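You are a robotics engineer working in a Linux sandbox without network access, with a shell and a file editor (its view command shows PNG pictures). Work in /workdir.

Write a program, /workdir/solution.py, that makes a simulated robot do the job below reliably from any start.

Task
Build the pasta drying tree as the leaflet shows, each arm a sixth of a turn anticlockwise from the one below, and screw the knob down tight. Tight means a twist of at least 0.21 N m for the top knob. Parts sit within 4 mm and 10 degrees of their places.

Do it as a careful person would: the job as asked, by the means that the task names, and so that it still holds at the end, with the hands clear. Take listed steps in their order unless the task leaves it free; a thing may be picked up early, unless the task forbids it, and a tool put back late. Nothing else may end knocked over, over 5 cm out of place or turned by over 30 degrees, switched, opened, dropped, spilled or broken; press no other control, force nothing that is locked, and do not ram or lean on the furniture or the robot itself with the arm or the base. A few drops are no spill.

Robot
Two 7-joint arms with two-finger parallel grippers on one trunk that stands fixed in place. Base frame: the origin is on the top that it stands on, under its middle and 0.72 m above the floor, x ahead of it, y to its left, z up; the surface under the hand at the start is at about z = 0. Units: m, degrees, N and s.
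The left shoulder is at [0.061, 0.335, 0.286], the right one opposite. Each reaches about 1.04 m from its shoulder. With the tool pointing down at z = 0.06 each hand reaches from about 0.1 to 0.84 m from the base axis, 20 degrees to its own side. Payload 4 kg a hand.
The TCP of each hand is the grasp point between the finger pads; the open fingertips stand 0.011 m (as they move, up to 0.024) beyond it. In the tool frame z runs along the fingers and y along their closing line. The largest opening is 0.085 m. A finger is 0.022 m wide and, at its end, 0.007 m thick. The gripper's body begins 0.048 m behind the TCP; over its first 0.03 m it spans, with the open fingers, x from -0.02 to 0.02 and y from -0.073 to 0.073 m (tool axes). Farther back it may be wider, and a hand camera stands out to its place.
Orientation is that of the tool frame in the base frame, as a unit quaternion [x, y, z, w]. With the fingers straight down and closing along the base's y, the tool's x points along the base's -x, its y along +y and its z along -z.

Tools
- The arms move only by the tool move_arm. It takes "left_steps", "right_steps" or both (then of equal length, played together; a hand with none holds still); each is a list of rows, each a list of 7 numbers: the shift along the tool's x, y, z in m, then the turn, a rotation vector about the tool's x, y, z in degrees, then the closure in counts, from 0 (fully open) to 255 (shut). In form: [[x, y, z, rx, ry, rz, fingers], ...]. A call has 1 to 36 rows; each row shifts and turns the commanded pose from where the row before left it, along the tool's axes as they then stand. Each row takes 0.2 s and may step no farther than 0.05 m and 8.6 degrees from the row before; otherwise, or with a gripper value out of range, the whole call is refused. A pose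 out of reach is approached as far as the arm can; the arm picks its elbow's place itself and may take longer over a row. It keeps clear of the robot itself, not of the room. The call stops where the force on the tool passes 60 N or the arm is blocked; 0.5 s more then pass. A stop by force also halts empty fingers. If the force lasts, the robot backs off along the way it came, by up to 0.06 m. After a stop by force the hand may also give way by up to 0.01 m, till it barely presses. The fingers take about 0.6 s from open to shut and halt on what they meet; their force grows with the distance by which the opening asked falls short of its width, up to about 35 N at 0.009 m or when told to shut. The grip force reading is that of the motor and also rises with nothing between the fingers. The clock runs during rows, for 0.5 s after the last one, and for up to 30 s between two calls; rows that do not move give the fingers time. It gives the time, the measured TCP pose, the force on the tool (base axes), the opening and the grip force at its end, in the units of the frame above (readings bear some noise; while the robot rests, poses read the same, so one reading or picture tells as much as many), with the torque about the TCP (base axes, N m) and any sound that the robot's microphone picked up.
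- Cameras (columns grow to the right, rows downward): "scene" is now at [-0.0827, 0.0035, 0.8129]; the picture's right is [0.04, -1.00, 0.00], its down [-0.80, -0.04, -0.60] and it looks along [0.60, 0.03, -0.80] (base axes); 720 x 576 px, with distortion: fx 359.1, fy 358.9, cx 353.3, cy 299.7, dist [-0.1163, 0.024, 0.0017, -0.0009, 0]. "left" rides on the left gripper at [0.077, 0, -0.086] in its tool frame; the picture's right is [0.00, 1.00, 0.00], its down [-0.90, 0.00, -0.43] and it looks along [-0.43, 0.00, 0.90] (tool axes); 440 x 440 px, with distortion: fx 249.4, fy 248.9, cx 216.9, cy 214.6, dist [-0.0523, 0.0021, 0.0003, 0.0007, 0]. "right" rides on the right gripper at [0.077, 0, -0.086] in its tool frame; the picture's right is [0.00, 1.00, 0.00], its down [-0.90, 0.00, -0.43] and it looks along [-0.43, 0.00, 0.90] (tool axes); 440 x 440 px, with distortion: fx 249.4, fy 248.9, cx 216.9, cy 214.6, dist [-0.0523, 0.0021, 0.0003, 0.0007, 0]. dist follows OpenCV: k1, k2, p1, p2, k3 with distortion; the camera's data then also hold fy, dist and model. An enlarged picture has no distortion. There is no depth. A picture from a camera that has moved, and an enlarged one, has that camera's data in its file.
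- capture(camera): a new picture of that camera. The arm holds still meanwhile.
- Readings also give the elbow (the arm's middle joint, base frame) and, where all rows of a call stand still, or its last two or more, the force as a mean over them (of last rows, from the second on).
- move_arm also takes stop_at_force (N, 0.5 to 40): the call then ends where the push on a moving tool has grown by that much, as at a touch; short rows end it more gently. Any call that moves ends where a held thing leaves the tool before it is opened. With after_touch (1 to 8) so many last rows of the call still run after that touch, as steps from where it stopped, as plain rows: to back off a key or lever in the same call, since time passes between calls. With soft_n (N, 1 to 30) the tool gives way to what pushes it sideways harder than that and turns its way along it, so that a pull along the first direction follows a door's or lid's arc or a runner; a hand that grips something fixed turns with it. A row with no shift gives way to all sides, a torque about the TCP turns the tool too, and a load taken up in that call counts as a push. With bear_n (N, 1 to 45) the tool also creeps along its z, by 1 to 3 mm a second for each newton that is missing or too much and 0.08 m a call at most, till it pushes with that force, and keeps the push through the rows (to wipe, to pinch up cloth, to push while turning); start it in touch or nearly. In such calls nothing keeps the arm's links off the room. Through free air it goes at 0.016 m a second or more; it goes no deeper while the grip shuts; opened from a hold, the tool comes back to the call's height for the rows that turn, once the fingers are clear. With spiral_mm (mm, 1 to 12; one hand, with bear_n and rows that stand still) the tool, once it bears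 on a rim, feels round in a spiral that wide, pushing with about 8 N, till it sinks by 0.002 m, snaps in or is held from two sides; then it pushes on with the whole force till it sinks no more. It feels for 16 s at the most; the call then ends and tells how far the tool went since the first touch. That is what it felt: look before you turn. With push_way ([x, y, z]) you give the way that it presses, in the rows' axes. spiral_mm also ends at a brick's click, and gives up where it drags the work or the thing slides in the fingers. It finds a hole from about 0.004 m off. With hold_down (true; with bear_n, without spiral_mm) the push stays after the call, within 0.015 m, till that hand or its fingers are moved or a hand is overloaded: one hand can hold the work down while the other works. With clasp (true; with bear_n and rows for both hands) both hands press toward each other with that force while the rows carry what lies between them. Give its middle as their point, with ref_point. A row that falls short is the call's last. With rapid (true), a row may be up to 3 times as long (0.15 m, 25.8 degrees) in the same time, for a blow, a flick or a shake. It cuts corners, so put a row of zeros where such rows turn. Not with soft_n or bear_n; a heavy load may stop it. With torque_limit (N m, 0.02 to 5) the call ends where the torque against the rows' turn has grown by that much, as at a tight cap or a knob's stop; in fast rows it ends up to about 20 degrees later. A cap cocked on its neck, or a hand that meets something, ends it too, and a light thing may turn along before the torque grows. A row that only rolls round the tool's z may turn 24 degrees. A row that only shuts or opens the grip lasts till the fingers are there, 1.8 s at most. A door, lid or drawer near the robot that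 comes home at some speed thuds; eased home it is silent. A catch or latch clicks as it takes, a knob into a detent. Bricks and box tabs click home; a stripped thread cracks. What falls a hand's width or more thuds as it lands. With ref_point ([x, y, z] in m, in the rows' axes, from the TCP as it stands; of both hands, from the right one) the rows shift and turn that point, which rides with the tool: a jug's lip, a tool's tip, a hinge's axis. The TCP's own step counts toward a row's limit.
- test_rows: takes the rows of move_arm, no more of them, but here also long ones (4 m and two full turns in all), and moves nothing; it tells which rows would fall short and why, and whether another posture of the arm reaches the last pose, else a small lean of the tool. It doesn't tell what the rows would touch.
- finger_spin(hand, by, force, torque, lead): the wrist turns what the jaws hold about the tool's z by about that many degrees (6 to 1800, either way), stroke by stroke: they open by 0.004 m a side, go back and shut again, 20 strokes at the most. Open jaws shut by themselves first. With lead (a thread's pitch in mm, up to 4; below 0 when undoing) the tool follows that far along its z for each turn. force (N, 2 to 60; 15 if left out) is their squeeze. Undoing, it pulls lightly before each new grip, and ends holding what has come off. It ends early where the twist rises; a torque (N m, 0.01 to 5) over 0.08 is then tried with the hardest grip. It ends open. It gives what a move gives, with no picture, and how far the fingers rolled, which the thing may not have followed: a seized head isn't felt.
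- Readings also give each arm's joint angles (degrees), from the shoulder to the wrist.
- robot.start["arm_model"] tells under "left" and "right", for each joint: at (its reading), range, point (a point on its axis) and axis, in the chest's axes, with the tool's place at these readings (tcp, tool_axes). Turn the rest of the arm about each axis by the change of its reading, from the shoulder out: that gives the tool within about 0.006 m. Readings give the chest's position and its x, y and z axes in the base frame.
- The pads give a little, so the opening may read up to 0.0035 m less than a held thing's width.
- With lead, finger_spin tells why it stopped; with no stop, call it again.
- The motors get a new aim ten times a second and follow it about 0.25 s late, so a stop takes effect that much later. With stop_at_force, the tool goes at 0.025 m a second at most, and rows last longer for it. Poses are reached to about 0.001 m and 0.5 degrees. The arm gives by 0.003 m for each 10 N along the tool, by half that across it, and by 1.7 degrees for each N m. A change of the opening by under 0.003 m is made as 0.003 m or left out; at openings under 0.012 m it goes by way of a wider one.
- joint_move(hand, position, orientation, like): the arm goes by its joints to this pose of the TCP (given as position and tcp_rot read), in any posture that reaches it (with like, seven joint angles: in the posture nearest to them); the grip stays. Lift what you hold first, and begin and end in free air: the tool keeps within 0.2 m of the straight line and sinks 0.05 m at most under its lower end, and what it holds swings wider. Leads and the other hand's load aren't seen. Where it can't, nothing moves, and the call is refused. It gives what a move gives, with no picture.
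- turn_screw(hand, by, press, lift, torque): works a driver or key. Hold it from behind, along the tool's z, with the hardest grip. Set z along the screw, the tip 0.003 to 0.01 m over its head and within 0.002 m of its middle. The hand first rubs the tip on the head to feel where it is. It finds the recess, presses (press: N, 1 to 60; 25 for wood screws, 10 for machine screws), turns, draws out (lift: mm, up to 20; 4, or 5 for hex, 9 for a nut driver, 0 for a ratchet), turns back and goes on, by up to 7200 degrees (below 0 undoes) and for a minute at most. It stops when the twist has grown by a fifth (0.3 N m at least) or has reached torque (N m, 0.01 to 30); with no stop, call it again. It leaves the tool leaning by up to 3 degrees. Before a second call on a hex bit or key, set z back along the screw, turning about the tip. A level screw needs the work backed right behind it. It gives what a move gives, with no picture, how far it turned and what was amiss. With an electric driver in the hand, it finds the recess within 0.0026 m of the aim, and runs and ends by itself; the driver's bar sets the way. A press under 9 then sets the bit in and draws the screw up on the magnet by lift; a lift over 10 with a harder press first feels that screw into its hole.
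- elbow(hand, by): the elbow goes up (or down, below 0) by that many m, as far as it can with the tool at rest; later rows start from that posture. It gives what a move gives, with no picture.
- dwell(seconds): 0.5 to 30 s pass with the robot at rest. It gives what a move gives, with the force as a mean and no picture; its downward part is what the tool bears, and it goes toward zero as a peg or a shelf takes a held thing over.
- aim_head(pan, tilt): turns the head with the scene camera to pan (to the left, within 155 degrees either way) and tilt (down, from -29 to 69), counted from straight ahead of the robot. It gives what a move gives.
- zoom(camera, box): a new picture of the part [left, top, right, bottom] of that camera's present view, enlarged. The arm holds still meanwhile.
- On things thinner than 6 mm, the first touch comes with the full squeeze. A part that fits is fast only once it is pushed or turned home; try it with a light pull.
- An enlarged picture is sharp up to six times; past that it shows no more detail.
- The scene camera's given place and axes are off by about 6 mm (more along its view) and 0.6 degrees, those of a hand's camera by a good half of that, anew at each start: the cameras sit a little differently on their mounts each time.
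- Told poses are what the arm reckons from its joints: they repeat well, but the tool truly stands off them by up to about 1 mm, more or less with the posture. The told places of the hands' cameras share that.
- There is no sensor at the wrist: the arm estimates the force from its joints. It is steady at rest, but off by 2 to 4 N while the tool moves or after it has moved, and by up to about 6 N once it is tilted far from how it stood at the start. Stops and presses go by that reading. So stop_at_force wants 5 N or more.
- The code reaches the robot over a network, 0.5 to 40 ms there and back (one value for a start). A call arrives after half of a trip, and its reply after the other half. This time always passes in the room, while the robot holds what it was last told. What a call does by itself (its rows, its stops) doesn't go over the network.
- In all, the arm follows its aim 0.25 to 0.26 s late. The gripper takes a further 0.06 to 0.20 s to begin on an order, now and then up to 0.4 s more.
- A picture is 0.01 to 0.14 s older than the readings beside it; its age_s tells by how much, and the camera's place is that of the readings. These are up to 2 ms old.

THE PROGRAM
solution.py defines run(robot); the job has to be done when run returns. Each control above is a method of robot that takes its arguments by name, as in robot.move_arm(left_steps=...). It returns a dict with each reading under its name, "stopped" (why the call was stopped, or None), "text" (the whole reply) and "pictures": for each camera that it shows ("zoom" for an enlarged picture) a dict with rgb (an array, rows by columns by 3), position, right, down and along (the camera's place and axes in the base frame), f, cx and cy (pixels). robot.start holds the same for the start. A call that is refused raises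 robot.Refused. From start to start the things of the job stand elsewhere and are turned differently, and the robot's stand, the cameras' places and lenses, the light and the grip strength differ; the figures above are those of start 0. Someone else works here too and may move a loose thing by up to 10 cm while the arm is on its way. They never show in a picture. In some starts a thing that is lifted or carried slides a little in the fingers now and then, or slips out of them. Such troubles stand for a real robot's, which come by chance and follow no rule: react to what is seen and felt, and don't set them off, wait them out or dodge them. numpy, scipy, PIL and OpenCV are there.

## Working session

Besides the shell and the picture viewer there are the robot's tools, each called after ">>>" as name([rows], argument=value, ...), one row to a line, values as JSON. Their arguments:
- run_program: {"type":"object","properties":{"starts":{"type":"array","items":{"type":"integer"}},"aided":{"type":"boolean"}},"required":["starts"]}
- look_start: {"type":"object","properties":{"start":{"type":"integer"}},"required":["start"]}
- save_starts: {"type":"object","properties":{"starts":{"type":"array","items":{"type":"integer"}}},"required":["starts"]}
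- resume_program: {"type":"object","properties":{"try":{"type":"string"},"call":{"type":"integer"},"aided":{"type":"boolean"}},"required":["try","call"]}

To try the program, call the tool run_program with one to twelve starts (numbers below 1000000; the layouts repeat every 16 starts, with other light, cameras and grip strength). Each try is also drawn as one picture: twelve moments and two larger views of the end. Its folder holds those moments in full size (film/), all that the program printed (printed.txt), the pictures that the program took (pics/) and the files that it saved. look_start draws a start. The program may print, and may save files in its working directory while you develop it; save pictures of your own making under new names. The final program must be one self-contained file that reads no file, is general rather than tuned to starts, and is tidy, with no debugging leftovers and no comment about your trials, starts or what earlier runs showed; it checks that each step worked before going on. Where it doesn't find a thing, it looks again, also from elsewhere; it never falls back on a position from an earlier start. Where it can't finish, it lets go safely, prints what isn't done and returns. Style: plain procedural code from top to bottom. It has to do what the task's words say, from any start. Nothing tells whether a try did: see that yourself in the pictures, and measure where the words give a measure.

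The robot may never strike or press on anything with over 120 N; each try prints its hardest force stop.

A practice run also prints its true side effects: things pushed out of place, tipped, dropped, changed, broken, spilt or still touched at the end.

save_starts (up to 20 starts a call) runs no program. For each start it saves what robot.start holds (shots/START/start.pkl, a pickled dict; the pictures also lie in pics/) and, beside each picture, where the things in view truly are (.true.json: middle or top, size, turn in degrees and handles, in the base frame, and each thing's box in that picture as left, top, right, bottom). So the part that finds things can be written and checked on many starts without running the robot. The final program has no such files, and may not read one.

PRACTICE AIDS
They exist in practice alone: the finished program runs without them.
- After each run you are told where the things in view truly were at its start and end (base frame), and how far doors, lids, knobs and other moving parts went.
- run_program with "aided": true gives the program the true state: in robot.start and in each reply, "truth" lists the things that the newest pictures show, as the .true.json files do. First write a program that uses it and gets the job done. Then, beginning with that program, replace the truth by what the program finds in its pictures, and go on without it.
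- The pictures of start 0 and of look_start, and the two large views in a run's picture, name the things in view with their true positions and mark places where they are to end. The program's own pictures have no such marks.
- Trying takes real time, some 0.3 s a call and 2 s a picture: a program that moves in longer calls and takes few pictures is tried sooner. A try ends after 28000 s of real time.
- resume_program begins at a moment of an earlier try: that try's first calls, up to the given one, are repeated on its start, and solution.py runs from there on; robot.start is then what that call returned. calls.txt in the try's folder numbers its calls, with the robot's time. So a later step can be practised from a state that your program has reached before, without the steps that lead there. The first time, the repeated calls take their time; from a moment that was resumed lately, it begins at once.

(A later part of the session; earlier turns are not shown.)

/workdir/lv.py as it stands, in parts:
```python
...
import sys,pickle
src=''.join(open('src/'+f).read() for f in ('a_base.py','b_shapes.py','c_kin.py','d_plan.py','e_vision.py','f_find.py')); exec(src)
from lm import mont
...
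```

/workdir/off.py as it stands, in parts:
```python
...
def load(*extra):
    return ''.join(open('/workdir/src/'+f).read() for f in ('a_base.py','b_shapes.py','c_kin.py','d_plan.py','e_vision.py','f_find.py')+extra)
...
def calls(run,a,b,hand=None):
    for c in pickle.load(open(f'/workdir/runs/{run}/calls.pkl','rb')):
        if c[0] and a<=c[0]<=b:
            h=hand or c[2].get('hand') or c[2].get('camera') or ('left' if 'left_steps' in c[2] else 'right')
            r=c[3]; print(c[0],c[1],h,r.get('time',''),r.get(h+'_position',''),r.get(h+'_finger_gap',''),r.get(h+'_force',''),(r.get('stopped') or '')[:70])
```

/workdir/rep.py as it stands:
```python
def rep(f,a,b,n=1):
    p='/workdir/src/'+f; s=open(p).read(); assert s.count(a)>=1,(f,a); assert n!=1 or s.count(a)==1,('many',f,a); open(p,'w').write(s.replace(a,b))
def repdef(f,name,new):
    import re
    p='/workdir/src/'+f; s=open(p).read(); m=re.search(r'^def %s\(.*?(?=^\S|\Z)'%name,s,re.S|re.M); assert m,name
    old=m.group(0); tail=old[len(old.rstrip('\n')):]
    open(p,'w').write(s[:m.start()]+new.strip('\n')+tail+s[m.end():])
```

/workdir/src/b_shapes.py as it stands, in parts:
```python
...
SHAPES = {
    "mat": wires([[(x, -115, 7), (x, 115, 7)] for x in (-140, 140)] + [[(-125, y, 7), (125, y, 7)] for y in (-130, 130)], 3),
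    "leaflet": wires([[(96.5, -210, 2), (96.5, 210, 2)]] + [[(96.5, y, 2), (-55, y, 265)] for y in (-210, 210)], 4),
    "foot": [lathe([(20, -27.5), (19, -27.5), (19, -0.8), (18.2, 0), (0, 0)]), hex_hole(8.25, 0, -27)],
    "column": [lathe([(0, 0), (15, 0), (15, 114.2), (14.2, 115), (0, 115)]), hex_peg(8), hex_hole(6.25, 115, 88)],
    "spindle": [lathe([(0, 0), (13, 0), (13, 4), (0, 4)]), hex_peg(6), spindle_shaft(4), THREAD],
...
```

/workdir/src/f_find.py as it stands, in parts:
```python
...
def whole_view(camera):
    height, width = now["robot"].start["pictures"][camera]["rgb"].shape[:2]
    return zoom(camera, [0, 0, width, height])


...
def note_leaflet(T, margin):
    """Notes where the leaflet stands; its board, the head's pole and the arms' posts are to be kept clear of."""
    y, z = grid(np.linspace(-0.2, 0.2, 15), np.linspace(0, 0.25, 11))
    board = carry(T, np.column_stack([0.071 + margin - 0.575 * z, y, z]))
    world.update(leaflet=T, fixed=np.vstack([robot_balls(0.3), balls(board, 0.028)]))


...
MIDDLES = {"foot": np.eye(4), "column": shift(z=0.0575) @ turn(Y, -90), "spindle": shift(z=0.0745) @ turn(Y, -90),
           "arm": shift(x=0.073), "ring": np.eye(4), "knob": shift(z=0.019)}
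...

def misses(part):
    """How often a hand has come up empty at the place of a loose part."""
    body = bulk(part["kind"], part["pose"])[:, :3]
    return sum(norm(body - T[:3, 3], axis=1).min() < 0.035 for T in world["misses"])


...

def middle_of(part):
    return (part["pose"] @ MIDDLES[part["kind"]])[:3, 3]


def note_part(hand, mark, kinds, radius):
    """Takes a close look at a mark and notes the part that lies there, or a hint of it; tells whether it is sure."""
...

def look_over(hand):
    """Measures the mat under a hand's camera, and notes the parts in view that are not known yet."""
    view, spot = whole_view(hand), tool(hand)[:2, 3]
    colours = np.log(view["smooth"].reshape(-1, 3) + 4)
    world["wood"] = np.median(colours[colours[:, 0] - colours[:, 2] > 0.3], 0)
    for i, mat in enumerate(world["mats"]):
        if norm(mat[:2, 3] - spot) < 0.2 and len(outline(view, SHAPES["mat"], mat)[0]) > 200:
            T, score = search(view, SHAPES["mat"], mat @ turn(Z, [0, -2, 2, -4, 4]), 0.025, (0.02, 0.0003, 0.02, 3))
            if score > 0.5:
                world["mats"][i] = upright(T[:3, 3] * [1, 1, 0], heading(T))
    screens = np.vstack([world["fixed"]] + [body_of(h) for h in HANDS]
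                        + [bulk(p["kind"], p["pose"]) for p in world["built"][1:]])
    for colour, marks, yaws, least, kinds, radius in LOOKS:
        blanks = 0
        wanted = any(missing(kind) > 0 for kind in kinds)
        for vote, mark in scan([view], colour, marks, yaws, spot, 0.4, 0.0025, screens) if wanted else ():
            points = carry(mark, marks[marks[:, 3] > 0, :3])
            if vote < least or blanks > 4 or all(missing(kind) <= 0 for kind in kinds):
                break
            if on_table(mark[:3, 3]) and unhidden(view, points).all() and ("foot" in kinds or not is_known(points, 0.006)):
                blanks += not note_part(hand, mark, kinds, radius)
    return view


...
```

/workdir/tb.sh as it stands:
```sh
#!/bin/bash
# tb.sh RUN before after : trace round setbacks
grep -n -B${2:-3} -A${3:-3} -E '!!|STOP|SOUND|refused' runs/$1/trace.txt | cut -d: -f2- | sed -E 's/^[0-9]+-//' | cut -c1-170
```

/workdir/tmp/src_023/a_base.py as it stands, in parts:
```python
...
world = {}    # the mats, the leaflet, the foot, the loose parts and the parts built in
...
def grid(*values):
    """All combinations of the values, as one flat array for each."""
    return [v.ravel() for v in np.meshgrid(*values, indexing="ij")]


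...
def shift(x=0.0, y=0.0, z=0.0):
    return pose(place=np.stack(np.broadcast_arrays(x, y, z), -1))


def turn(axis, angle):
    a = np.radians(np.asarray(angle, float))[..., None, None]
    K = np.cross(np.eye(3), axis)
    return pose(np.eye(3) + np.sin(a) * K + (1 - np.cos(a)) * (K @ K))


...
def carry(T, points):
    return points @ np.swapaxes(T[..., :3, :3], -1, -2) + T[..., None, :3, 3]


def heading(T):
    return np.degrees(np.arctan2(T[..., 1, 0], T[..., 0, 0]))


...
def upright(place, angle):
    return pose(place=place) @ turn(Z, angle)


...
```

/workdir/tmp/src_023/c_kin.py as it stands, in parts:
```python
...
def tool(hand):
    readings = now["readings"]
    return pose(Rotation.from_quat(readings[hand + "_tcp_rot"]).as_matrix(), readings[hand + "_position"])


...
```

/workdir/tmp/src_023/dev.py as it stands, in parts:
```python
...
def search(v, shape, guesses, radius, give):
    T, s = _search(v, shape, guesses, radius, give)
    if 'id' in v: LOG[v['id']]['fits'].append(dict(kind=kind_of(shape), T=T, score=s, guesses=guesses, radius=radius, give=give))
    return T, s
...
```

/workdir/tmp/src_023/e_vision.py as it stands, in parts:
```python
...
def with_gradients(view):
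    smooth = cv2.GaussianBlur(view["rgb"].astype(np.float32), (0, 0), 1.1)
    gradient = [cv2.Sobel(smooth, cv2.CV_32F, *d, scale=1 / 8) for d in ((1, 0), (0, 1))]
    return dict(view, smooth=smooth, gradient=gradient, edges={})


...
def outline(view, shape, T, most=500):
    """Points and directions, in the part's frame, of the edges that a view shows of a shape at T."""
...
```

```bash
cd /workdir && cat > tmp/lf.py <<'E'
import sys; sys.path.insert(0,'/workdir')
from off import *
exec(load('g_job.py','h_top.py'))
np.set_printoptions(precision=3,suppress=True,linewidth=200)
for run in ['016_start1','016_start12','016_start13','016_start6','023_start47']:
    n=int(run.split('start')[1])%16
    L=pickle.load(open(f'runs/{run}/log.pkl','rb'))
    tr=[t for t in json.load(open(glob.glob(f'shots/{n}/**/*scene*.true.json',recursive=True)[0]))['things'] if 'leaflet' in t['name']]
    S=pickle.load(open(f'runs/{run}/states.pkl','rb')); w=pickle.loads(S[max(S)])[0]
    B=w['fixed'][-165:,:3]; y,z=grid(np.linspace(-0.2, 0.2, 15), np.linspace(0, 0.25, 11)); P=np.column_stack([0.085 - 0.575 * z, y, z])
    a=np.degrees(np.arctan2(*(B[-11]-B[0])[1::-1]))-90; G=turn(Z,a); G[:3,3]=B[0]-carry(G,P[:1])[0]
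    T0=upright([*tr[0]['centre'][:2],0],tr[0]['yaw']-90) if tr else G
    e=inv(T0)@G
    print(run,bool(tr),e[:2,3]*1e3,heading(e))
    rng=np.random.default_rng(0)
    for i,l in enumerate(L):
        if l['hand'] and l['f']<500:
            v=with_gradients(l)
            k=len(outline(v,SHAPES['leaflet'],G)[0])
            if k<30: continue
            out=[]
            for t in range(3):
                GG=G if t==0 else T0@shift(*rng.uniform(-1,1,2)*[.014,.025])@turn(Z,rng.uniform(-2,2))
                T,s=search(v,SHAPES['leaflet'],GG@turn(Z,[0,-2,2,-4,4]),0.035,(0.02,0.0003,0.02,3))
                e=inv(T0)@T; out.append('%.2f x%5.1f y%5.1f a%4.1f'%(s,e[0,3]*1e3,e[1,3]*1e3,heading(e)))
            print(' ',i,k,' | '.join(out))
E
python3 tmp/lf.py
```

```text
016_start1 False [0. 0.] 0.0
  0 104 0.99 x -9.7 y -1.1 a 0.5 | 0.99 x-10.0 y -0.9 a 0.5 | 0.99 x -9.1 y -1.4 a 0.5
  7 133 0.99 x-12.5 y -4.1 a 0.6 | 0.99 x-12.6 y -4.1 a 0.6 | 0.99 x-13.0 y -3.9 a 0.6
  8 119 0.99 x-14.0 y -7.8 a 0.6 | 0.99 x-15.1 y -9.6 a 0.6 | 0.99 x-12.9 y -6.0 a 0.6
  9 133 0.99 x-12.5 y -4.1 a 0.6 | 0.99 x-12.3 y -4.2 a 0.6 | 0.99 x-12.0 y -4.3 a 0.6
  24 119 0.99 x-14.0 y -7.8 a 0.6 | 0.99 x-14.4 y -8.4 a 0.6 | 0.99 x-15.4 y-10.1 a 0.6
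016_start12 False [ 0. -0.] 8.052205559644744e-16
  8 106 0.99 x  1.6 y-18.4 a-1.7 | 0.99 x  1.0 y-18.9 a-1.7 | 0.99 x  3.4 y-17.0 a-1.7
  24 106 0.98 x  1.6 y-18.4 a-1.6 | 0.98 x  1.4 y-18.5 a-1.6 | 0.98 x  0.6 y-19.2 a-1.6
016_start13 False [0. 0.] 0.0
016_start6 False [ 0. -0.] -3.563572059236481e-16
  0 47 0.95 x -4.3 y-13.4 a-0.6 | 0.95 x -4.5 y-13.3 a-0.5 | 0.94 x -3.6 y-13.4 a-0.6
  7 103 0.98 x -1.4 y -6.9 a-0.5 | 0.98 x -1.8 y -6.9 a-0.5 | 0.98 x -2.5 y -6.8 a-0.5
  8 61 1.00 x -2.0 y  8.1 a-0.6 | 1.00 x -3.7 y-10.1 a-0.6 | 0.98 x  0.0 y 18.6 a-0.6
  9 103 0.98 x -1.5 y -7.0 a-0.5 | 0.98 x -1.1 y -7.1 a-0.5 | 0.98 x -0.7 y -7.2 a-0.5
  26 61 1.00 x -1.7 y -2.7 a-0.6 | 1.00 x -2.6 y  0.7 a-0.6 | 1.00 x -4.1 y  8.5 a-0.6
023_start47 True [13.655 18.535] 1.000000000000001
  3 92 0.99 x -1.2 y -5.8 a 0.4 | 0.99 x -0.8 y -5.5 a 0.4 | 0.84 x -3.2 y -6.9 a 1.3
  7 79 0.97 x -2.1 y -2.3 a 0.3 | 0.97 x -1.1 y -1.3 a 0.3 | 0.97 x -2.3 y -2.5 a 0.3
  8 125 1.00 x -1.6 y -3.9 a 0.2 | 1.00 x -1.6 y -3.9 a 0.2 | 1.00 x  0.3 y -2.3 a 0.2
  31 99 0.99 x -6.4 y  5.7 a 0.3 | 0.99 x -0.9 y -0.2 a 0.3 | 0.99 x -2.6 y  1.7 a 0.3
  36 140 0.94 x -1.3 y -2.2 a 0.1 | 0.91 x -2.5 y -1.4 a 0.1 | 0.92 x -1.9 y -1.8 a 0.1
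  46 180 0.99 x -2.3 y -0.1 a 0.4 | 0.99 x -1.6 y -0.7 a 0.4 | 0.99 x -1.9 y -0.5 a 0.4
  48 117 0.99 x -2.0 y -1.7 a 0.4 | 1.00 x -1.7 y -1.9 a 0.4 | 0.99 x -2.2 y -1.5 a 0.4
  50 49 0.95 x  3.0 y -0.6 a 0.4 | 0.82 x -4.0 y -0.1 a 0.4 | 0.93 x -2.1 y-10.9 a 0.4
  51 240 0.78 x  3.1 y  6.0 a-0.5 | 0.97 x  0.5 y  1.8 a 0.2 | 0.97 x -0.1 y  1.0 a 0.4
  53 238 0.77 x  2.7 y  5.9 a-0.5 | 0.93 x -4.9 y-12.0 a 0.7 | 0.94 x -2.8 y -8.4 a 0.2
  55 189 0.91 x -0.3 y -0.6 a 0.3 | 0.96 x -3.2 y -8.7 a 0.4 | 0.91 x -2.6 y -8.4 a 0.3
  57 51 0.95 x  3.4 y -0.7 a 0.5 | 0.95 x  1.1 y -1.1 a 0.5 | 0.95 x -2.8 y -1.8 a 0.5
  58 163 0.95 x -1.3 y -9.6 a 0.4 | 0.95 x -1.4 y -9.5 a 0.4 | 1.00 x -1.8 y -0.8 a 0.4
```

```bash
cd /workdir && python3 - <<'E'
from rep import *
rep('f_find.py','''def look_over(hand):
    """Measures the mat under a hand's camera, and notes the parts in view that are not known yet."""
    view, spot = whole_view(hand), tool(hand)[:2, 3]
    colours = np.log(view["smooth"].reshape(-1, 3) + 4)
    world["wood"] = np.median(colours[colours[:, 0] - colours[:, 2] > 0.3], 0)
    for i, mat in enumerate(world["mats"]):
        if norm(mat[:2, 3] - spot) < 0.2 and len(outline(view, SHAPES["mat"], mat)[0]) > 200:
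            T, score = search(view, SHAPES["mat"], mat @ turn(Z, [0, -2, 2, -4, 4]), 0.025, (0.02, 0.0003, 0.02, 3))
            if score > 0.5:
                world["mats"][i] = upright(T[:3, 3] * [1, 1, 0], heading(T))
''','''def measure_layout(view, spot):
    """Measures the mat under a hand's camera, and the leaflet if enough of it shows."""
    spins, give = turn(Z, [0, -2, 2, -4, 4]), (0.02, 0.0003, 0.02, 3)
    for i, mat in enumerate(world["mats"]):
        if norm(mat[:2, 3] - spot) < 0.2 and len(outline(view, SHAPES["mat"], mat)[0]) > 200:
            T, score = search(view, SHAPES["mat"], mat @ spins, 0.025, give)
            if score > 0.5:
                world["mats"][i] = upright(T[:3, 3] * [1, 1, 0], heading(T))
    if len(outline(view, SHAPES["leaflet"], world["leaflet"])[0]) > 90:
        T, score = search(view, SHAPES["leaflet"], world["leaflet"] @ spins, 0.035, give)
        if score > 0.85:
            note_leaflet(upright(T[:3, 3] * [1, 1, 0], heading(T)), 0.001)


def look_over(hand):
    """Notes the parts in view of a hand's camera that are not known yet; gives the view."""
    view, spot = whole_view(hand), tool(hand)[:2, 3]
    colours = np.log(view["smooth"].reshape(-1, 3) + 4)
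    world["wood"] = np.median(colours[colours[:, 0] - colours[:, 2] > 0.3], 0)
    measure_layout(view, spot)
''')
# middle_of above doubt
rep('f_find.py','''def middle_of(part):
    return (part["pose"] @ MIDDLES[part["kind"]])[:3, 3]


''','')
rep('f_find.py','''def misses(part):''','''def middle_of(part):
    return (part["pose"] @ MIDDLES[part["kind"]])[:3, 3]


def misses(part):''')
E
./tb.sh 023_start47 6 6 | head -120
```

```text
[41 40] identify #32 0.68 foot [455.4 115.5  53. ] lean 0.0 head 26.7
[41 40] survey done
[41 40] INJECT tree 1 0.015 0.05
[44 46] identify #33 0.89 column [498.2 308.9  23. ] lean 89.8 head -95.7
[48 50] close_on left column grip 0 gap 0.0296 toolz [ 0.03 -0.   -1.  ] F [0.0, 1.0, 0.9]
[51 52] check_load #34 left 0.82 [-13.    8.9  67.4] lean 91.8 head 149.3
[55 59] !! sight_seat the seat of the column can't be made out
[57 62] find_tree done
[59 65] hover right [0.47 0.17 0.  ]
[61 65] identify #37 0.65 foot [456.4 112.8  53. ] lean 0.0 head 26.9
[62 65] identify #38 0.32 knob [380.1 311.4  17.5] lean 49.4 head -110.1
[63 65] identify #39 0.61 knob [385.5 325.8  21.7] lean 84.6 head -59.4
[64 65] identify #40 0.62 knob [385.4 325.9  21.7] lean 84.7 head -59.1
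--
[73 77] look_on_tree #43 column 0.91 [-1.1  1.3  1.4] lean 3.4 head 0.0
[73 77] add_next_part === 1 column cpu 35
[78 84] identify #44 0.71 spindle [529.4 373.5  21. ] lean 89.9 head -95.6
[81 87] close_on left spindle grip 0 gap 0.0132 toolz [ 0.06  0.23 -0.97] F [2.3, 1.8, 0.3]
[83 88] check_load #45 left 0.83 [-10.9  11.2  62.9] lean 92.2 head 135.2
[85 93] INJECT drop spindle [-0.16  0.1   0.23]
[86 93] SOUND heard: thud, thud []
[87 95] !! travel injected slip
[90 100] hover left [0.32 0.18 0.  ]
[92 100] identify #47 0.56 spindle [328.7 198.5  13.1] lean 92.0 head 43.0
[92 100] survey done
[92 100] !! pick no spindle is within reach
[95 107] hover right [0.33 0.2  0.  ]
[97 107] identify #49 0.51 spindle [335.  196.3  13.3] lean 92.5 head -3.6
[97 107] survey done
[101 115] identify #50 0.62 spindle [333.6 197.8  13.6] lean 92.8 head -1.0
[101 115] !! pick the spindle lies otherwise than it seemed
[102 116] survey done
[102 116] !! pick no spindle is within reach
[106 125] hover left [0.33 0.2  0.  ]
[108 125] identify #52 0.61 spindle [332.4 197.   13.3] lean 92.6 head -1.0
[108 125] survey done
[108 125] survey done
[108 125] !! pick no spindle is within reach
[110 131] hover left [0.33 0.2  0.  ]
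[112 131] identify #54 0.62 spindle [332.1 197.   13.3] lean 92.7 head -1.0
[112 131] survey done
[112 131] !! pick no spindle is within reach
[114 136] hover left [0.33 0.2  0.  ]
[116 136] identify #56 0.51 spindle [334.2 197.1  13.1] lean 92.4 head -3.5
[116 136] survey done
[122 152] identify #57 0.60 spindle [332.9 197.5  13.4] lean 92.7 head -5.6
[122 152] !! pick the spindle lies otherwise than it seemed
[123 154] survey done
[123 154] survey done
[123 154] !! pick no spindle is within reach
[125 158] hover right [0.33 0.2  0.  ]
[127 158] identify #59 0.55 spindle [330.6 197.1  13.7] lean 92.5 head 18.0
[127 158] survey done
[127 158] !! pick no spindle is within reach
```

```bash
cd /workdir && grep -n INJECT runs/023_start43/trace.txt; sed -n '/INJECT drop spindle/,$p' runs/023_start43/trace.txt | cut -c1-150 | head -90
```

```text
23:[38 36] INJECT tree 1 -0.006 -0.058
44:[92 101] INJECT drop spindle [-0.07  0.08  0.24]
[92 101] INJECT drop spindle [-0.07  0.08  0.24]
[93 101] SOUND heard: thud []
[94 104] !! travel injected slip
[99 112] hover right [0.39 0.05 0.  ]
[101 112] identify #44 0.34 arm [559.4 -92.9  30. ] lean 35.3 head 149.3
[102 112] identify #45 0.00 None 
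[103 112] identify #46 0.30 arm [567.8 -86.1  30.5] lean 39.6 head 113.4
[104 112] identify #47 0.00 None 
[105 112] identify #48 0.00 None 
[107 123] hover right [0.34 0.19 0.  ]
[109 123] identify #50 0.32 arm [ 555.3 -127.1   29.2] lean 62.8 head 148.5
[110 123] identify #51 0.00 None 
[111 123] identify #52 0.00 None 
[112 123] identify #53 0.00 None 
[113 123] identify #54 0.00 None 
[115 134] hover right [ 0.62 -0.05  0.  ]
[117 134] identify #56 0.00 None 
[118 134] identify #57 0.46 arm [ 372.6 -240.3   15.7] lean 3.0 head 92.7
[119 134] identify #58 0.00 None 
[120 134] identify #59 0.40 arm [421.8 -14.9  39.5] lean 89.8 head 0.8
[121 134] identify #60 0.00 None 
[123 147] hover right [ 0.38 -0.21  0.  ]
[125 147] identify #62 0.00 None 
[126 147] identify #63 0.32 spindle [ 345.3 -628.2   13.1] lean 92.3 head -94.2
[127 147] identify #64 0.32 spindle [ 185.2 -544.8   13.4] lean 92.5 head -18.0
[128 147] identify #65 0.00 None 
[129 147] identify #66 0.44 arm [ 376.8 -326.3   20.4] lean 24.6 head 172.3
[131 157] hover right [ 0.42 -0.63  0.  ]
[133 157] identify #68 0.00 None 
[134 157] identify #69 0.00 None 
[135 157] identify #70 0.00 None 
[136 157] identify #71 0.43 arm [ 382.3 -411.4   15.7] lean 3.0 head 172.3
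[137 157] identify #72 0.45 arm [ 377.4 -325.6   15.7] lean 3.0 head 165.2
[139 168] hover right [ 0.15 -0.61  0.  ]
[141 168] identify #74 0.00 None 
[142 168] identify #75 0.00 None 
[143 168] identify #76 0.00 None 
[144 168] identify #77 0.27 arm [ -95.9 -626.     7. ] lean 0.0 head -0.2
[145 168] identify #78 0.00 None 
[148 181] hover left [0.62 0.19 0.  ]
[150 181] identify #80 0.00 None 
[151 181] identify #81 0.26 arm [427.1 -83.9  34.4] lean 70.4 head 21.9
[152 181] identify #82 0.00 None 
[153 181] identify #83 0.00 None 
[154 181] identify #84 0.00 None 
[156 194] hover left [0.26 0.31 0.  ]
[158 194] identify #86 0.00 None 
[159 194] identify #87 0.26 spindle [ 491.6 -121.8   29.9] lean 89.9 head -153.6
[160 194] identify #88 0.33 arm [409.1  -4.2  48. ] lean 36.4 head -75.3
[161 194] identify #89 0.25 arm [ 96.4 126.7  15.2] lean 73.8 head 99.0
[162 194] identify #90 0.26 arm [ 96.3 126.8  15.2] lean 72.6 head 98.7
[164 205] hover left [0.5  0.43 0.  ]
[166 205] identify #92 0.00 None 
[167 205] identify #93 0.28 arm [399.6 -74.   30.5] lean 64.3 head 66.6
[170 213] hover right [ 0.62 -0.33  0.  ]
[172 213] identify #95 0.29 arm [ 252.7 -626.8    7. ] lean 0.0 head -3.6
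[173 213] identify #96 0.27 arm [363.8 -19.6  28.8] lean 1.5 head -29.3
[174 213] identify #97 0.32 arm [539.2 -82.3  13.1] lean 33.5 head 47.5
[175 213] identify #98 0.00 None 
[176 213] identify #99 0.28 arm [544.9 -72.7  38.8] lean 33.8 head 174.9
[178 224] hover left [0.22 0.47 0.  ]
[180 224] identify #101 0.00 None 
[181 224] identify #102 0.41 arm [244.3 210.7  15. ] lean 54.0 head -177.3
[182 224] identify #103 0.31 arm [ 93.6 199.   15.4] lean 69.9 head -91.5
[183 224] identify #104 0.41 arm [244.3 210.7  14.9] lean 53.9 head -177.3
[184 224] identify #105 0.41 arm [244.2 210.8  15. ] lean 54.0 head -177.3
[186 237] hover right [ 0.14 -0.29  0.  ]
[188 237] identify #107 0.34 arm [-244.1   -2.5   14. ] lean 90.1 head -37.3
[189 237] identify #108 0.33 arm [ 238.  -212.5   15.1] lean 72.8 head 179.3
[190 237] identify #109 0.27 arm [  99.  -134.3   15.2] lean 60.6 head -92.2
[191 237] identify #110 0.00 None 
[192 237] identify #111 0.34 spindle [ 118.  -211.6   13.2] lean 92.6 head 91.7
[194 250] hover right [ 0.19 -0.21  0.  ]
[196 250] identify #113 0.26 arm [447.3  -5.6  42.2] lean 63.5 head 80.4
[197 250] identify #114 0.29 arm [412.4  -9.1  39.1] lean 72.7 head 64.9
[199 257] hover left [0.58 0.55 0.  ]
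[201 257] identify #116 0.00 None 
[202 257] identify #117 0.00 None 
[207 271] hover left [0.02 0.07 0.  ]
[209 271] identify #119 0.00 None 
[210 271] identify #120 0.30 spindle [84.3 30.3 13.7] lean 92.8 head -1.1
[211 271] identify #121 0.26 arm [-120.5 -257.8   15.3] lean 68.2 head 66.3
[212 271] identify #122 0.28 arm [84.3 48.2 15.2] lean 66.8 head 90.3
[213 271] identify #123 0.44 arm [70.1 -9.9 15.8] lean 68.6 head 90.6
[216 283] hover left [0.09 0.1  0.  ]
[218 283] identify #125 0.40 arm [88.7 43.  14.4] lean 85.2 head 91.2
[219 283] identify #126 0.36 arm [ 89.8 -48.7  14.4] lean 94.9 head -90.1
[220 283] identify #127 0.45 arm [89.  43.1 14.5] lean 84.2 head 91.3
[221 283] identify #128 0.37 arm [88.8 43.1 14.4] lean 84.9 head 91.2
[222 283] identify #129 0.31 arm [291.8  11.9   7. ] lean 0.0 head -34.7
```

```bash
cd /workdir && python3 - <<'E'
import pickle
for run in ('023_start43','023_start47'):
    C=pickle.load(open(f'runs/{run}/calls.pkl','rb'))
    last=None
    for c in C:
        if c[0] and c[3].get('truth'):
            t=[(x['name'],x['centre'],x['yaw'],x['tilt']) for x in c[3]['truth'] if 'spindle' in x['name'] or 'leaflet' in x['name']]
            if t!=last and t: print(run,c[0],t)
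            if t: last=t
E
```

```text
023_start43 1 [('hex spindle', [0.462, 0.26, 0.022], 91.0, 90), ('spindle board', [0.462, 0.285, 0.012], 91.0, 0)]
023_start43 13 [('hex spindle', [0.462, 0.26, 0.022], 91.0, 90)]
023_start43 27 [('hex spindle', [0.462, 0.26, 0.022], 91.0, 90), ('spindle board', [0.462, 0.285, 0.012], 91.0, 0)]
023_start43 48 [('hex spindle', [0.462, 0.26, 0.022], 91.0, 90), ('pasta tree leaflet', [0.18, -0.004, 0.133], 91.0, 0)]
023_start43 51 [('hex spindle', [0.462, 0.26, 0.022], 91.0, 90)]
023_start43 54 [('hex spindle', [0.462, 0.26, 0.022], 91.0, 90), ('pasta tree leaflet', [0.18, -0.004, 0.133], 91.0, 0)]
023_start43 78 [('hex spindle', [0.462, 0.26, 0.022], 91.0, 90), ('spindle board', [0.462, 0.285, 0.012], 91.0, 0)]
023_start43 86 [('hex spindle', [0.461, 0.257, 0.022], 91.0, 90), ('spindle board', [0.462, 0.283, 0.012], 91.0, 0)]
023_start43 87 [('hex spindle', [0.462, 0.257, 0.113], 91.0, 90), ('spindle board', [0.462, 0.283, 0.012], 91.0, 0)]
023_start43 88 [('hex spindle', [0.461, 0.257, 0.111], 91.0, 90), ('spindle board', [0.462, 0.283, 0.012], 91.0, 0)]
023_start43 91 [('hex spindle', [0.365, 0.131, 0.119], 127.0, 53), ('spindle board', [0.462, 0.283, 0.012], 91.0, 0)]
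023_start43 92 [('hex spindle', [0.38, 0.033, 0.253], 154.0, 12), ('pasta tree leaflet', [0.18, -0.004, 0.133], 91.0, 0)]
023_start43 93 [('hex spindle', [0.333, -0.077, 0.013], 131.0, 92), ('pasta tree leaflet', [0.18, -0.004, 0.133], 91.0, 0)]
023_start43 94 [('hex spindle', [0.287, -0.072, 0.01], 179.0, 93), ('pasta tree leaflet', [0.18, -0.004, 0.133], 91.0, 0)]
023_start43 97 [('hex spindle', [0.287, -0.072, 0.01], 179.0, 93), ('spindle board', [0.462, 0.283, 0.012], 91.0, 0)]
023_start43 98 [('hex spindle', [0.287, -0.072, 0.01], 179.0, 93)]
023_start43 99 [('hex spindle', [0.287, -0.072, 0.01], 179.0, 93), ('pasta tree leaflet', [0.18, -0.004, 0.133], 91.0, 0)]
023_start43 115 [('hex spindle', [0.287, -0.072, 0.01], 179.0, 93), ('spindle board', [0.462, 0.283, 0.012], 91.0, 0)]
023_start43 123 [('hex spindle', [0.287, -0.072, 0.01], 179.0, 93)]
023_start43 131 [('hex spindle', [0.287, -0.072, 0.01], 179.0, 93), ('spindle board', [0.462, 0.283, 0.012], 91.0, 0)]
023_start43 156 [('hex spindle', [0.287, -0.072, 0.01], 179.0, 93), ('pasta tree leaflet', [0.18, -0.004, 0.133], 91.0, 0)]
023_start43 164 [('hex spindle', [0.287, -0.072, 0.01], 179.0, 93), ('spindle board', [0.462, 0.283, 0.012], 91.0, 0)]
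023_start43 170 [('hex spindle', [0.287, -0.072, 0.01], 179.0, 93)]
023_start43 186 [('hex spindle', [0.287, -0.072, 0.01], 179.0, 93), ('pasta tree leaflet', [0.18, -0.004, 0.133], 91.0, 0)]
023_start43 234 [('hex spindle', [0.287, -0.072, 0.01], 179.0, 93)]
023_start43 269 [('hex spindle', [0.287, -0.072, 0.01], 179.0, 93), ('pasta tree leaflet', [0.18, -0.004, 0.133], 91.0, 0)]
023_start43 277 [('hex spindle', [0.287, -0.072, 0.01], 179.0, 93)]
023_start43 302 [('hex spindle', [0.287, -0.072, 0.01], 179.0, 93), ('spindle board', [0.462, 0.283, 0.012], 91.0, 0)]
023_start43 303 [('hex spindle', [0.287, -0.072, 0.01], 179.0, 93), ('pasta tree leaflet', [0.18, -0.004, 0.133], 91.0, 0)]
023_start43 318 [('hex spindle', [0.287, -0.072, 0.01], 179.0, 93), ('spindle board', [0.462, 0.283, 0.012], 91.0, 0)]
023_start43 326 [('hex spindle', [0.287, -0.072, 0.01], 179.0, 93), ('pasta tree leaflet', [0.18, -0.004, 0.133], 91.0, 0)]
023_start43 341 [('hex spindle', [0.287, -0.072, 0.01], 179.0, 93), ('spindle board', [0.462, 0.283, 0.012], 91.0, 0)]
023_start43 361 [('hex spindle', [0.287, -0.072, 0.01], 179.0, 93), ('pasta tree leaflet', [0.18, -0.004, 0.133], 91.0, 0)]
023_start43 371 [('hex spindle', [0.287, -0.072, 0.01], 179.0, 93), ('spindle board', [0.462, 0.283, 0.012], 91.0, 0)]
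023_start43 377 [('hex spindle', [0.287, -0.072, 0.01], 179.0, 93)]
023_start43 410 [('hex spindle', [0.287, -0.072, 0.01], 179.0, 93), ('spindle board', [0.462, 0.283, 0.012], 91.0, 0)]
023_start43 423 [('hex spindle', [0.287, -0.072, 0.01], 179.0, 93), ('pasta tree leaflet', [0.18, -0.004, 0.133], 91.0, 0)]
023_start43 425 [('hex spindle', [0.287, -0.072, 0.01], 179.0, 93)]
023_start43 434 [('hex spindle', [0.287, -0.072, 0.01], 179.0, 93), ('pasta tree leaflet', [0.18, -0.004, 0.133], 91.0, 0)]
023_start43 435 [('hex spindle', [0.287, -0.072, 0.01], 179.0, 93), ('spindle board', [0.462, 0.283, 0.012], 91.0, 0)]
023_start43 445 [('hex spindle', [0.287, -0.072, 0.01], 179.0, 93)]
023_start43 447 [('hex spindle', [0.287, -0.072, 0.01], 179.0, 93), ('spindle board', [0.462, 0.283, 0.012], 91.0, 0)]
023_start43 451 [('hex spindle', [0.287, -0.072, 0.01], 179.0, 93), ('pasta tree leaflet', [0.18, -0.004, 0.133], 91.0, 0)]
023_start43 462 [('hex spindle', [0.287, -0.072, 0.01], 179.0, 93)]
023_start43 465 [('hex spindle', [0.287, -0.072, 0.01], 179.0, 93), ('pasta tree leaflet', [0.18, -0.004, 0.133], 91.0, 0)]
023_start43 474 [('hex spindle', [0.287, -0.072, 0.01], 179.0, 93)]
023_start43 482 [('hex spindle', [0.287, -0.072, 0.01], 179.0, 93), ('pasta tree leaflet', [0.18, -0.004, 0.133], 91.0, 0)]
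023_start43 490 [('hex spindle', [0.287, -0.072, 0.01], 179.0, 93)]
023_start43 496 [('hex spindle', [0.287, -0.072, 0.01], 179.0, 93), ('pasta tree leaflet', [0.18, -0.004, 0.133], 91.0, 0)]
023_start43 497 [('hex spindle', [0.287, -0.072, 0.01], 179.0, 93)]
023_start43 521 [('hex spindle', [0.287, -0.072, 0.01], 179.0, 93), ('pasta tree leaflet', [0.18, -0.004, 0.133], 91.0, 0)]
023_start43 530 [('hex spindle', [0.287, -0.072, 0.01], 179.0, 93), ('spindle board', [0.462, 0.283, 0.012], 91.0, 0)]
023_start43 563 [('hex spindle', [0.287, -0.072, 0.01], 179.0, 93)]
023_start43 571 [('hex spindle', [0.287, -0.072, 0.01], 179.0, 93), ('spindle board', [0.462, 0.283, 0.012], 91.0, 0)]
023_start43 572 [('hex spindle', [0.287, -0.072, 0.01], 179.0, 93), ('pasta tree leaflet', [0.18, -0.004, 0.133], 91.0, 0)]
023_start43 589 [('hex spindle', [0.287, -0.072, 0.01], 179.0, 93), ('spindle board', [0.462, 0.283, 0.012], 91.0, 0)]
023_start43 599 [('hex spindle', [0.287, -0.072, 0.01], 179.0, 93), ('pasta tree leaflet', [0.18, -0.004, 0.133], 91.0, 0)]
023_start43 608 [('hex spindle', [0.287, -0.072, 0.01], 179.0, 93), ('spindle board', [0.462, 0.283, 0.012], 91.0, 0)]
023_start43 609 [('hex spindle', [0.287, -0.072, 0.01], 179.0, 93)]
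023_start43 647 [('hex spindle', [0.287, -0.072, 0.01], 179.0, 93), ('pasta tree leaflet', [0.18, -0.004, 0.133], 91.0, 0)]
023_start43 663 [('hex spindle', [0.287, -0.072, 0.01], 179.0, 93)]
023_start43 664 [('hex spindle', [0.287, -0.072, 0.01], 179.0, 93), ('pasta tree leaflet', [0.18, -0.004, 0.133], 91.0, 0)]
023_start43 677 [('hex spindle', [0.287, -0.072, 0.01], 179.0, 93)]
023_start43 678 [('hex spindle', [0.287, -0.072, 0.01], 179.0, 93), ('spindle board', [0.462, 0.283, 0.012], 91.0, 0)]
023_start43 730 [('hex spindle', [0.287, -0.072, 0.01], 179.0, 93)]
023_start43 738 [('hex spindle', [0.287, -0.072, 0.01], 179.0, 93), ('spindle board', [0.462, 0.283, 0.012], 91.0, 0)]
023_start43 754 [('hex spindle', [0.287, -0.072, 0.01], 179.0, 93), ('pasta tree leaflet', [0.18, -0.004, 0.133], 91.0, 0)]
023_start43 759 [('hex spindle', [0.287, -0.072, 0.01], 179.0, 93), ('spindle board', [0.462, 0.283, 0.012], 91.0, 0)]
023_start43 767 [('hex spindle', [0.287, -0.072, 0.01], 179.0, 93)]
023_start43 775 [('hex spindle', [0.287, -0.072, 0.01], 179.0, 93), ('spindle board', [0.462, 0.283, 0.012], 91.0, 0)]
023_start43 783 [('hex spindle', [0.287, -0.072, 0.01], 179.0, 93), ('pasta tree leaflet', [0.18, -0.004, 0.133], 91.0, 0)]
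023_start43 800 [('hex spindle', [0.287, -0.072, 0.01], 179.0, 93), ('spindle board', [0.462, 0.283, 0.012], 91.0, 0)]
023_start43 813 [('hex spindle', [0.287, -0.072, 0.01], 179.0, 93), ('pasta tree leaflet', [0.18, -0.004, 0.133], 91.0, 0)]
023_start43 822 [('hex spindle', [0.287, -0.072, 0.01], 179.0, 93)]
023_start43 859 [('hex spindle', [0.287, -0.072, 0.01], 179.0, 93), ('pasta tree leaflet', [0.18, -0.004, 0.133], 91.0, 0)]
023_start43 868 [('hex spindle', [0.287, -0.072, 0.01], 179.0, 93)]
023_start43 887 [('hex spindle', [0.287, -0.072, 0.01], 179.0, 93), ('pasta tree leaflet', [0.18, -0.004, 0.133], 91.0, 0)]
023_start43 896 [('hex spindle', [0.287, -0.072, 0.01], 179.0, 93), ('spindle board', [0.462, 0.283, 0.012], 91.0, 0)]
023_start43 897 [('hex spindle', [0.287, -0.072, 0.01], 179.0, 93)]
023_start43 915 [('hex spindle', [0.287, -0.072, 0.01], 179.0, 93), ('pasta tree leaflet', [0.18, -0.004, 0.133], 91.0, 0)]
023_start43 923 [('hex spindle', [0.287, -0.072, 0.01], 179.0, 93)]
023_start43 972 [('hex spindle', [0.287, -0.072, 0.01], 179.0, 93), ('spindle board', [0.462, 0.283, 0.012], 91.0, 0)]
023_start43 973 [('hex spindle', [0.287, -0.072, 0.01], 179.0, 93), ('pasta tree leaflet', [0.18, -0.004, 0.133], 91.0, 0)]
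023_start43 990 [('hex spindle', [0.287, -0.072, 0.01], 179.0, 93), ('spindle board', [0.462, 0.283, 0.012], 91.0, 0)]
023_start43 991 [('hex spindle', [0.287, -0.072, 0.01], 179.0, 93)]
023_start43 1024 [('hex spindle', [0.287, -0.072, 0.01], 179.0, 93), ('pasta tree leaflet', [0.18, -0.004, 0.133], 91.0, 0)]
023_start43 1040 [('hex spindle', [0.287, -0.072, 0.01], 179.0, 93)]
023_start43 1076 [('hex spindle', [0.287, -0.072, 0.01], 179.0, 93), ('pasta tree leaflet', [0.18, -0.004, 0.133], 91.0, 0)]
023_start43 1079 [('hex spindle', [0.287, -0.072, 0.01], 179.0, 93)]
023_start43 1090 [('hex spindle', [0.287, -0.072, 0.01], 179.0, 93), ('spindle board', [0.462, 0.283, 0.012], 91.0, 0)]
023_start43 1115 [('hex spindle', [0.287, -0.072, 0.01], 179.0, 93), ('pasta tree leaflet', [0.18, -0.004, 0.133], 91.0, 0)]
023_start43 1119 [('hex spindle', [0.287, -0.072, 0.01], 179.0, 93), ('spindle board', [0.462, 0.283, 0.012], 91.0, 0)]
023_start43 1134 [('hex spindle', [0.287, -0.072, 0.01], 179.0, 93), ('pasta tree leaflet', [0.18, -0.004, 0.133], 91.0, 0)]
023_start43 1148 [('hex spindle', [0.287, -0.072, 0.01], 179.0, 93)]
023_start43 1177 [('hex spindle', [0.287, -0.072, 0.01], 179.0, 93), ('spindle board', [0.462, 0.283, 0.012], 91.0, 0)]
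023_start43 1178 [('hex spindle', [0.287, -0.072, 0.01], 179.0, 93)]
023_start43 1179 [('hex spindle', [0.287, -0.072, 0.01], 179.0, 93), ('pasta tree leaflet', [0.18, -0.004, 0.133], 91.0, 0)]
023_start43 1190 [('hex spindle', [0.287, -0.072, 0.01], 179.0, 93), ('spindle board', [0.462, 0.283, 0.012], 91.0, 0)]
023_start43 1214 [('hex spindle', [0.287, -0.072, 0.01], 179.0, 93)]
023_start43 1222 [('hex spindle', [0.287, -0.072, 0.01], 179.0, 93), ('pasta tree leaflet', [0.18, -0.004, 0.133], 91.0, 0)]
023_start43 1239 [('hex spindle', [0.287, -0.072, 0.01], 179.0, 93)]
023_start43 1241 [('hex spindle', [0.287, -0.072, 0.01], 179.0, 93), ('spindle board', [0.462, 0.283, 0.012], 91.0, 0)]
023_start43 1242 [('hex spindle', [0.287, -0.072, 0.01], 179.0, 93), ('pasta tree leaflet', [0.18, -0.004, 0.133], 91.0, 0)]
023_start43 1258 [('hex spindle', [0.287, -0.072, 0.01], 179.0, 93)]
023_start43 1266 [('hex spindle', [0.287, -0.072, 0.01], 179.0, 93), ('pasta tree leaflet', [0.18, -0.004, 0.133], 91.0, 0)]
023_start47 1 [('hex spindle', [0.456, 0.382, 0.022], 85.0, 90), ('spindle board', [0.459, 0.407, 0.012], 85.0, 0)]
023_start47 30 [('hex spindle', [0.456, 0.382, 0.022], 85.0, 90)]
023_start47 43 [('hex spindle', [0.456, 0.382, 0.022], 85.0, 90), ('spindle board', [0.459, 0.407, 0.012], 85.0, 0)]
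023_start47 66 [('hex spindle', [0.456, 0.382, 0.022], 85.0, 90), ('pasta tree leaflet', [0.183, 0.005, 0.133], 92.0, 0)]
023_start47 72 [('hex spindle', [0.456, 0.382, 0.022], 85.0, 90), ('spindle board', [0.459, 0.407, 0.012], 85.0, 0)]
023_start47 75 [('hex spindle', [0.456, 0.382, 0.022], 85.0, 90), ('pasta tree leaflet', [0.183, 0.005, 0.133], 92.0, 0)]
023_start47 76 [('hex spindle', [0.456, 0.382, 0.022], 85.0, 90), ('spindle board', [0.459, 0.407, 0.012], 85.0, 0)]
023_start47 81 [('hex spindle', [0.455, 0.38, 0.022], 84.0, 90), ('spindle board', [0.459, 0.406, 0.012], 84.0, 0)]
023_start47 82 [('hex spindle', [0.455, 0.38, 0.112], 85.0, 90), ('spindle board', [0.459, 0.406, 0.012], 84.0, 0)]
023_start47 84 [('hex spindle', [0.356, 0.274, 0.13], 122.0, 75), ('spindle board', [0.459, 0.406, 0.012], 84.0, 0)]
023_start47 85 [('hex spindle', [0.31, 0.16, 0.226], 160.0, 50), ('pasta tree leaflet', [0.183, 0.005, 0.133], 92.0, 0)]
023_start47 86 [('hex spindle', [0.327, 0.125, 0.01], 171.0, 92), ('pasta tree leaflet', [0.182, 0.004, 0.133], 92.0, 0)]
023_start47 87 [('hex spindle', [0.326, 0.125, 0.01], 170.0, 93), ('pasta tree leaflet', [0.182, 0.004, 0.133], 92.0, 0)]
023_start47 94 [('hex spindle', [0.326, 0.125, 0.01], 170.0, 93), ('spindle board', [0.459, 0.406, 0.012], 84.0, 0)]
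023_start47 99 [('hex spindle', [0.326, 0.125, 0.01], 170.0, 93), ('pasta tree leaflet', [0.182, 0.004, 0.133], 92.0, 0)]
023_start47 104 [('hex spindle', [0.326, 0.125, 0.01], 170.0, 93)]
023_start47 105 [('hex spindle', [0.326, 0.125, 0.01], 170.0, 93), ('spindle board', [0.459, 0.406, 0.012], 84.0, 0)]
023_start47 106 [('hex spindle', [0.326, 0.125, 0.01], 170.0, 93)]
023_start47 114 [('hex spindle', [0.326, 0.125, 0.01], 170.0, 93), ('pasta tree leaflet', [0.182, 0.004, 0.133], 92.0, 0)]
023_start47 118 [('hex spindle', [0.326, 0.125, 0.01], 170.0, 93), ('spindle board', [0.459, 0.406, 0.012], 84.0, 0)]
023_start47 121 [('hex spindle', [0.326, 0.125, 0.01], 170.0, 93), ('pasta tree leaflet', [0.182, 0.004, 0.133], 92.0, 0)]
```

```bash
cd /workdir && python3 - <<'E'
import json,glob,pickle,numpy as np
for n in range(16):
    T=json.load(open(glob.glob(f'shots/{n}/**/*scene*.true.json',recursive=True)[0]))['things']
    f=[t for t in T if 'foot' in t['name']][0]['centre']
    st=pickle.load(open(f'shots/{n}/start.pkl','rb'))
    sh=[np.array(st['arm_model'][h]['point'][1])[:2] for h in ('left','right')]
    arms_=np.array([t['centre'] for t in T if 'drying' in t['name']]); rings=np.array([t['centre'] for t in T if 'ring' in t['name']])
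    print(n,f[:2],[round(float(np.linalg.norm(s-f[:2])),3) for s in sh],'arms x',arms_[:,0].min(),arms_[:,0].max(),'y',arms_[:,1].min(),arms_[:,1].max(),'rings x',rings[:,0].min(),rings[:,0].max(),'y',rings[:,1].min(),rings[:,1].max())
E
grep -l "find_tree" runs/*/trace.txt; grep -n "tree in doubt\|can't be made out" runs/0{17,18,19,20,22}*/trace.txt | cut -c1-140
```

```text
0 [0.594, 0.147] [0.565, 0.716] arms x 0.515 0.599 y -0.334 -0.083 rings x 0.374 0.623 y 0.413 0.541
1 [0.45, 0.075] [0.469, 0.565] arms x 0.468 0.639 y -0.358 -0.135 rings x 0.329 0.601 y 0.249 0.536
2 [0.52, 0.158] [0.49, 0.675] arms x 0.53 0.564 y -0.3 -0.085 rings x 0.369 0.666 y 0.301 0.579
3 [0.594, 0.073] [0.597, 0.672] arms x 0.493 0.675 y -0.335 -0.111 rings x 0.492 0.68 y 0.329 0.511
4 [0.475, 0.113] [0.472, 0.611] arms x 0.456 0.499 y -0.369 -0.152 rings x 0.366 0.62 y 0.243 0.531
5 [0.541, 0.078] [0.548, 0.634] arms x 0.458 0.625 y -0.348 -0.126 rings x 0.334 0.605 y 0.243 0.416
6 [0.465, 0.028] [0.51, 0.546] arms x 0.336 0.598 y -0.48 -0.235 rings x 0.328 0.632 y 0.147 0.42
7 [0.544, 0.091] [0.544, 0.645] arms x 0.466 0.622 y -0.345 -0.132 rings x 0.324 0.635 y 0.247 0.531
8 [0.534, 0.076] [0.542, 0.627] arms x 0.45 0.564 y -0.377 -0.12 rings x 0.337 0.631 y 0.246 0.536
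9 [0.534, -0.041] [0.606, 0.559] arms x 0.403 0.494 y -0.477 -0.234 rings x 0.384 0.608 y 0.317 0.409
10 [0.577, 0.098] [0.571, 0.674] arms x 0.55 0.589 y -0.285 -0.07 rings x 0.368 0.67 y 0.294 0.577
11 [0.491, -0.023] [0.561, 0.534] arms x 0.446 0.491 y -0.449 -0.236 rings x 0.476 0.609 y 0.15 0.42
12 [0.576, 0.109] [0.56, 0.68] arms x 0.528 0.563 y -0.298 -0.083 rings x 0.428 0.682 y 0.362 0.569
13 [0.274, 0.267] [0.227, 0.636] arms x 0.19 0.354 y -0.224 0.052 rings x 0.091 0.376 y 0.616 0.687
14 [0.59, 0.147] [0.566, 0.713] arms x 0.505 0.552 y -0.31 -0.093 rings x 0.375 0.661 y 0.301 0.582
15 [0.456, 0.115] [0.454, 0.598] arms x 0.49 0.634 y -0.388 -0.096 rings x 0.395 0.578 y 0.243 0.516
runs/023_start43/trace.txt
runs/023_start44/trace.txt
runs/023_start46/trace.txt
runs/023_start47/trace.txtgrep: runs/017*/trace.txt: No such file or directory
```

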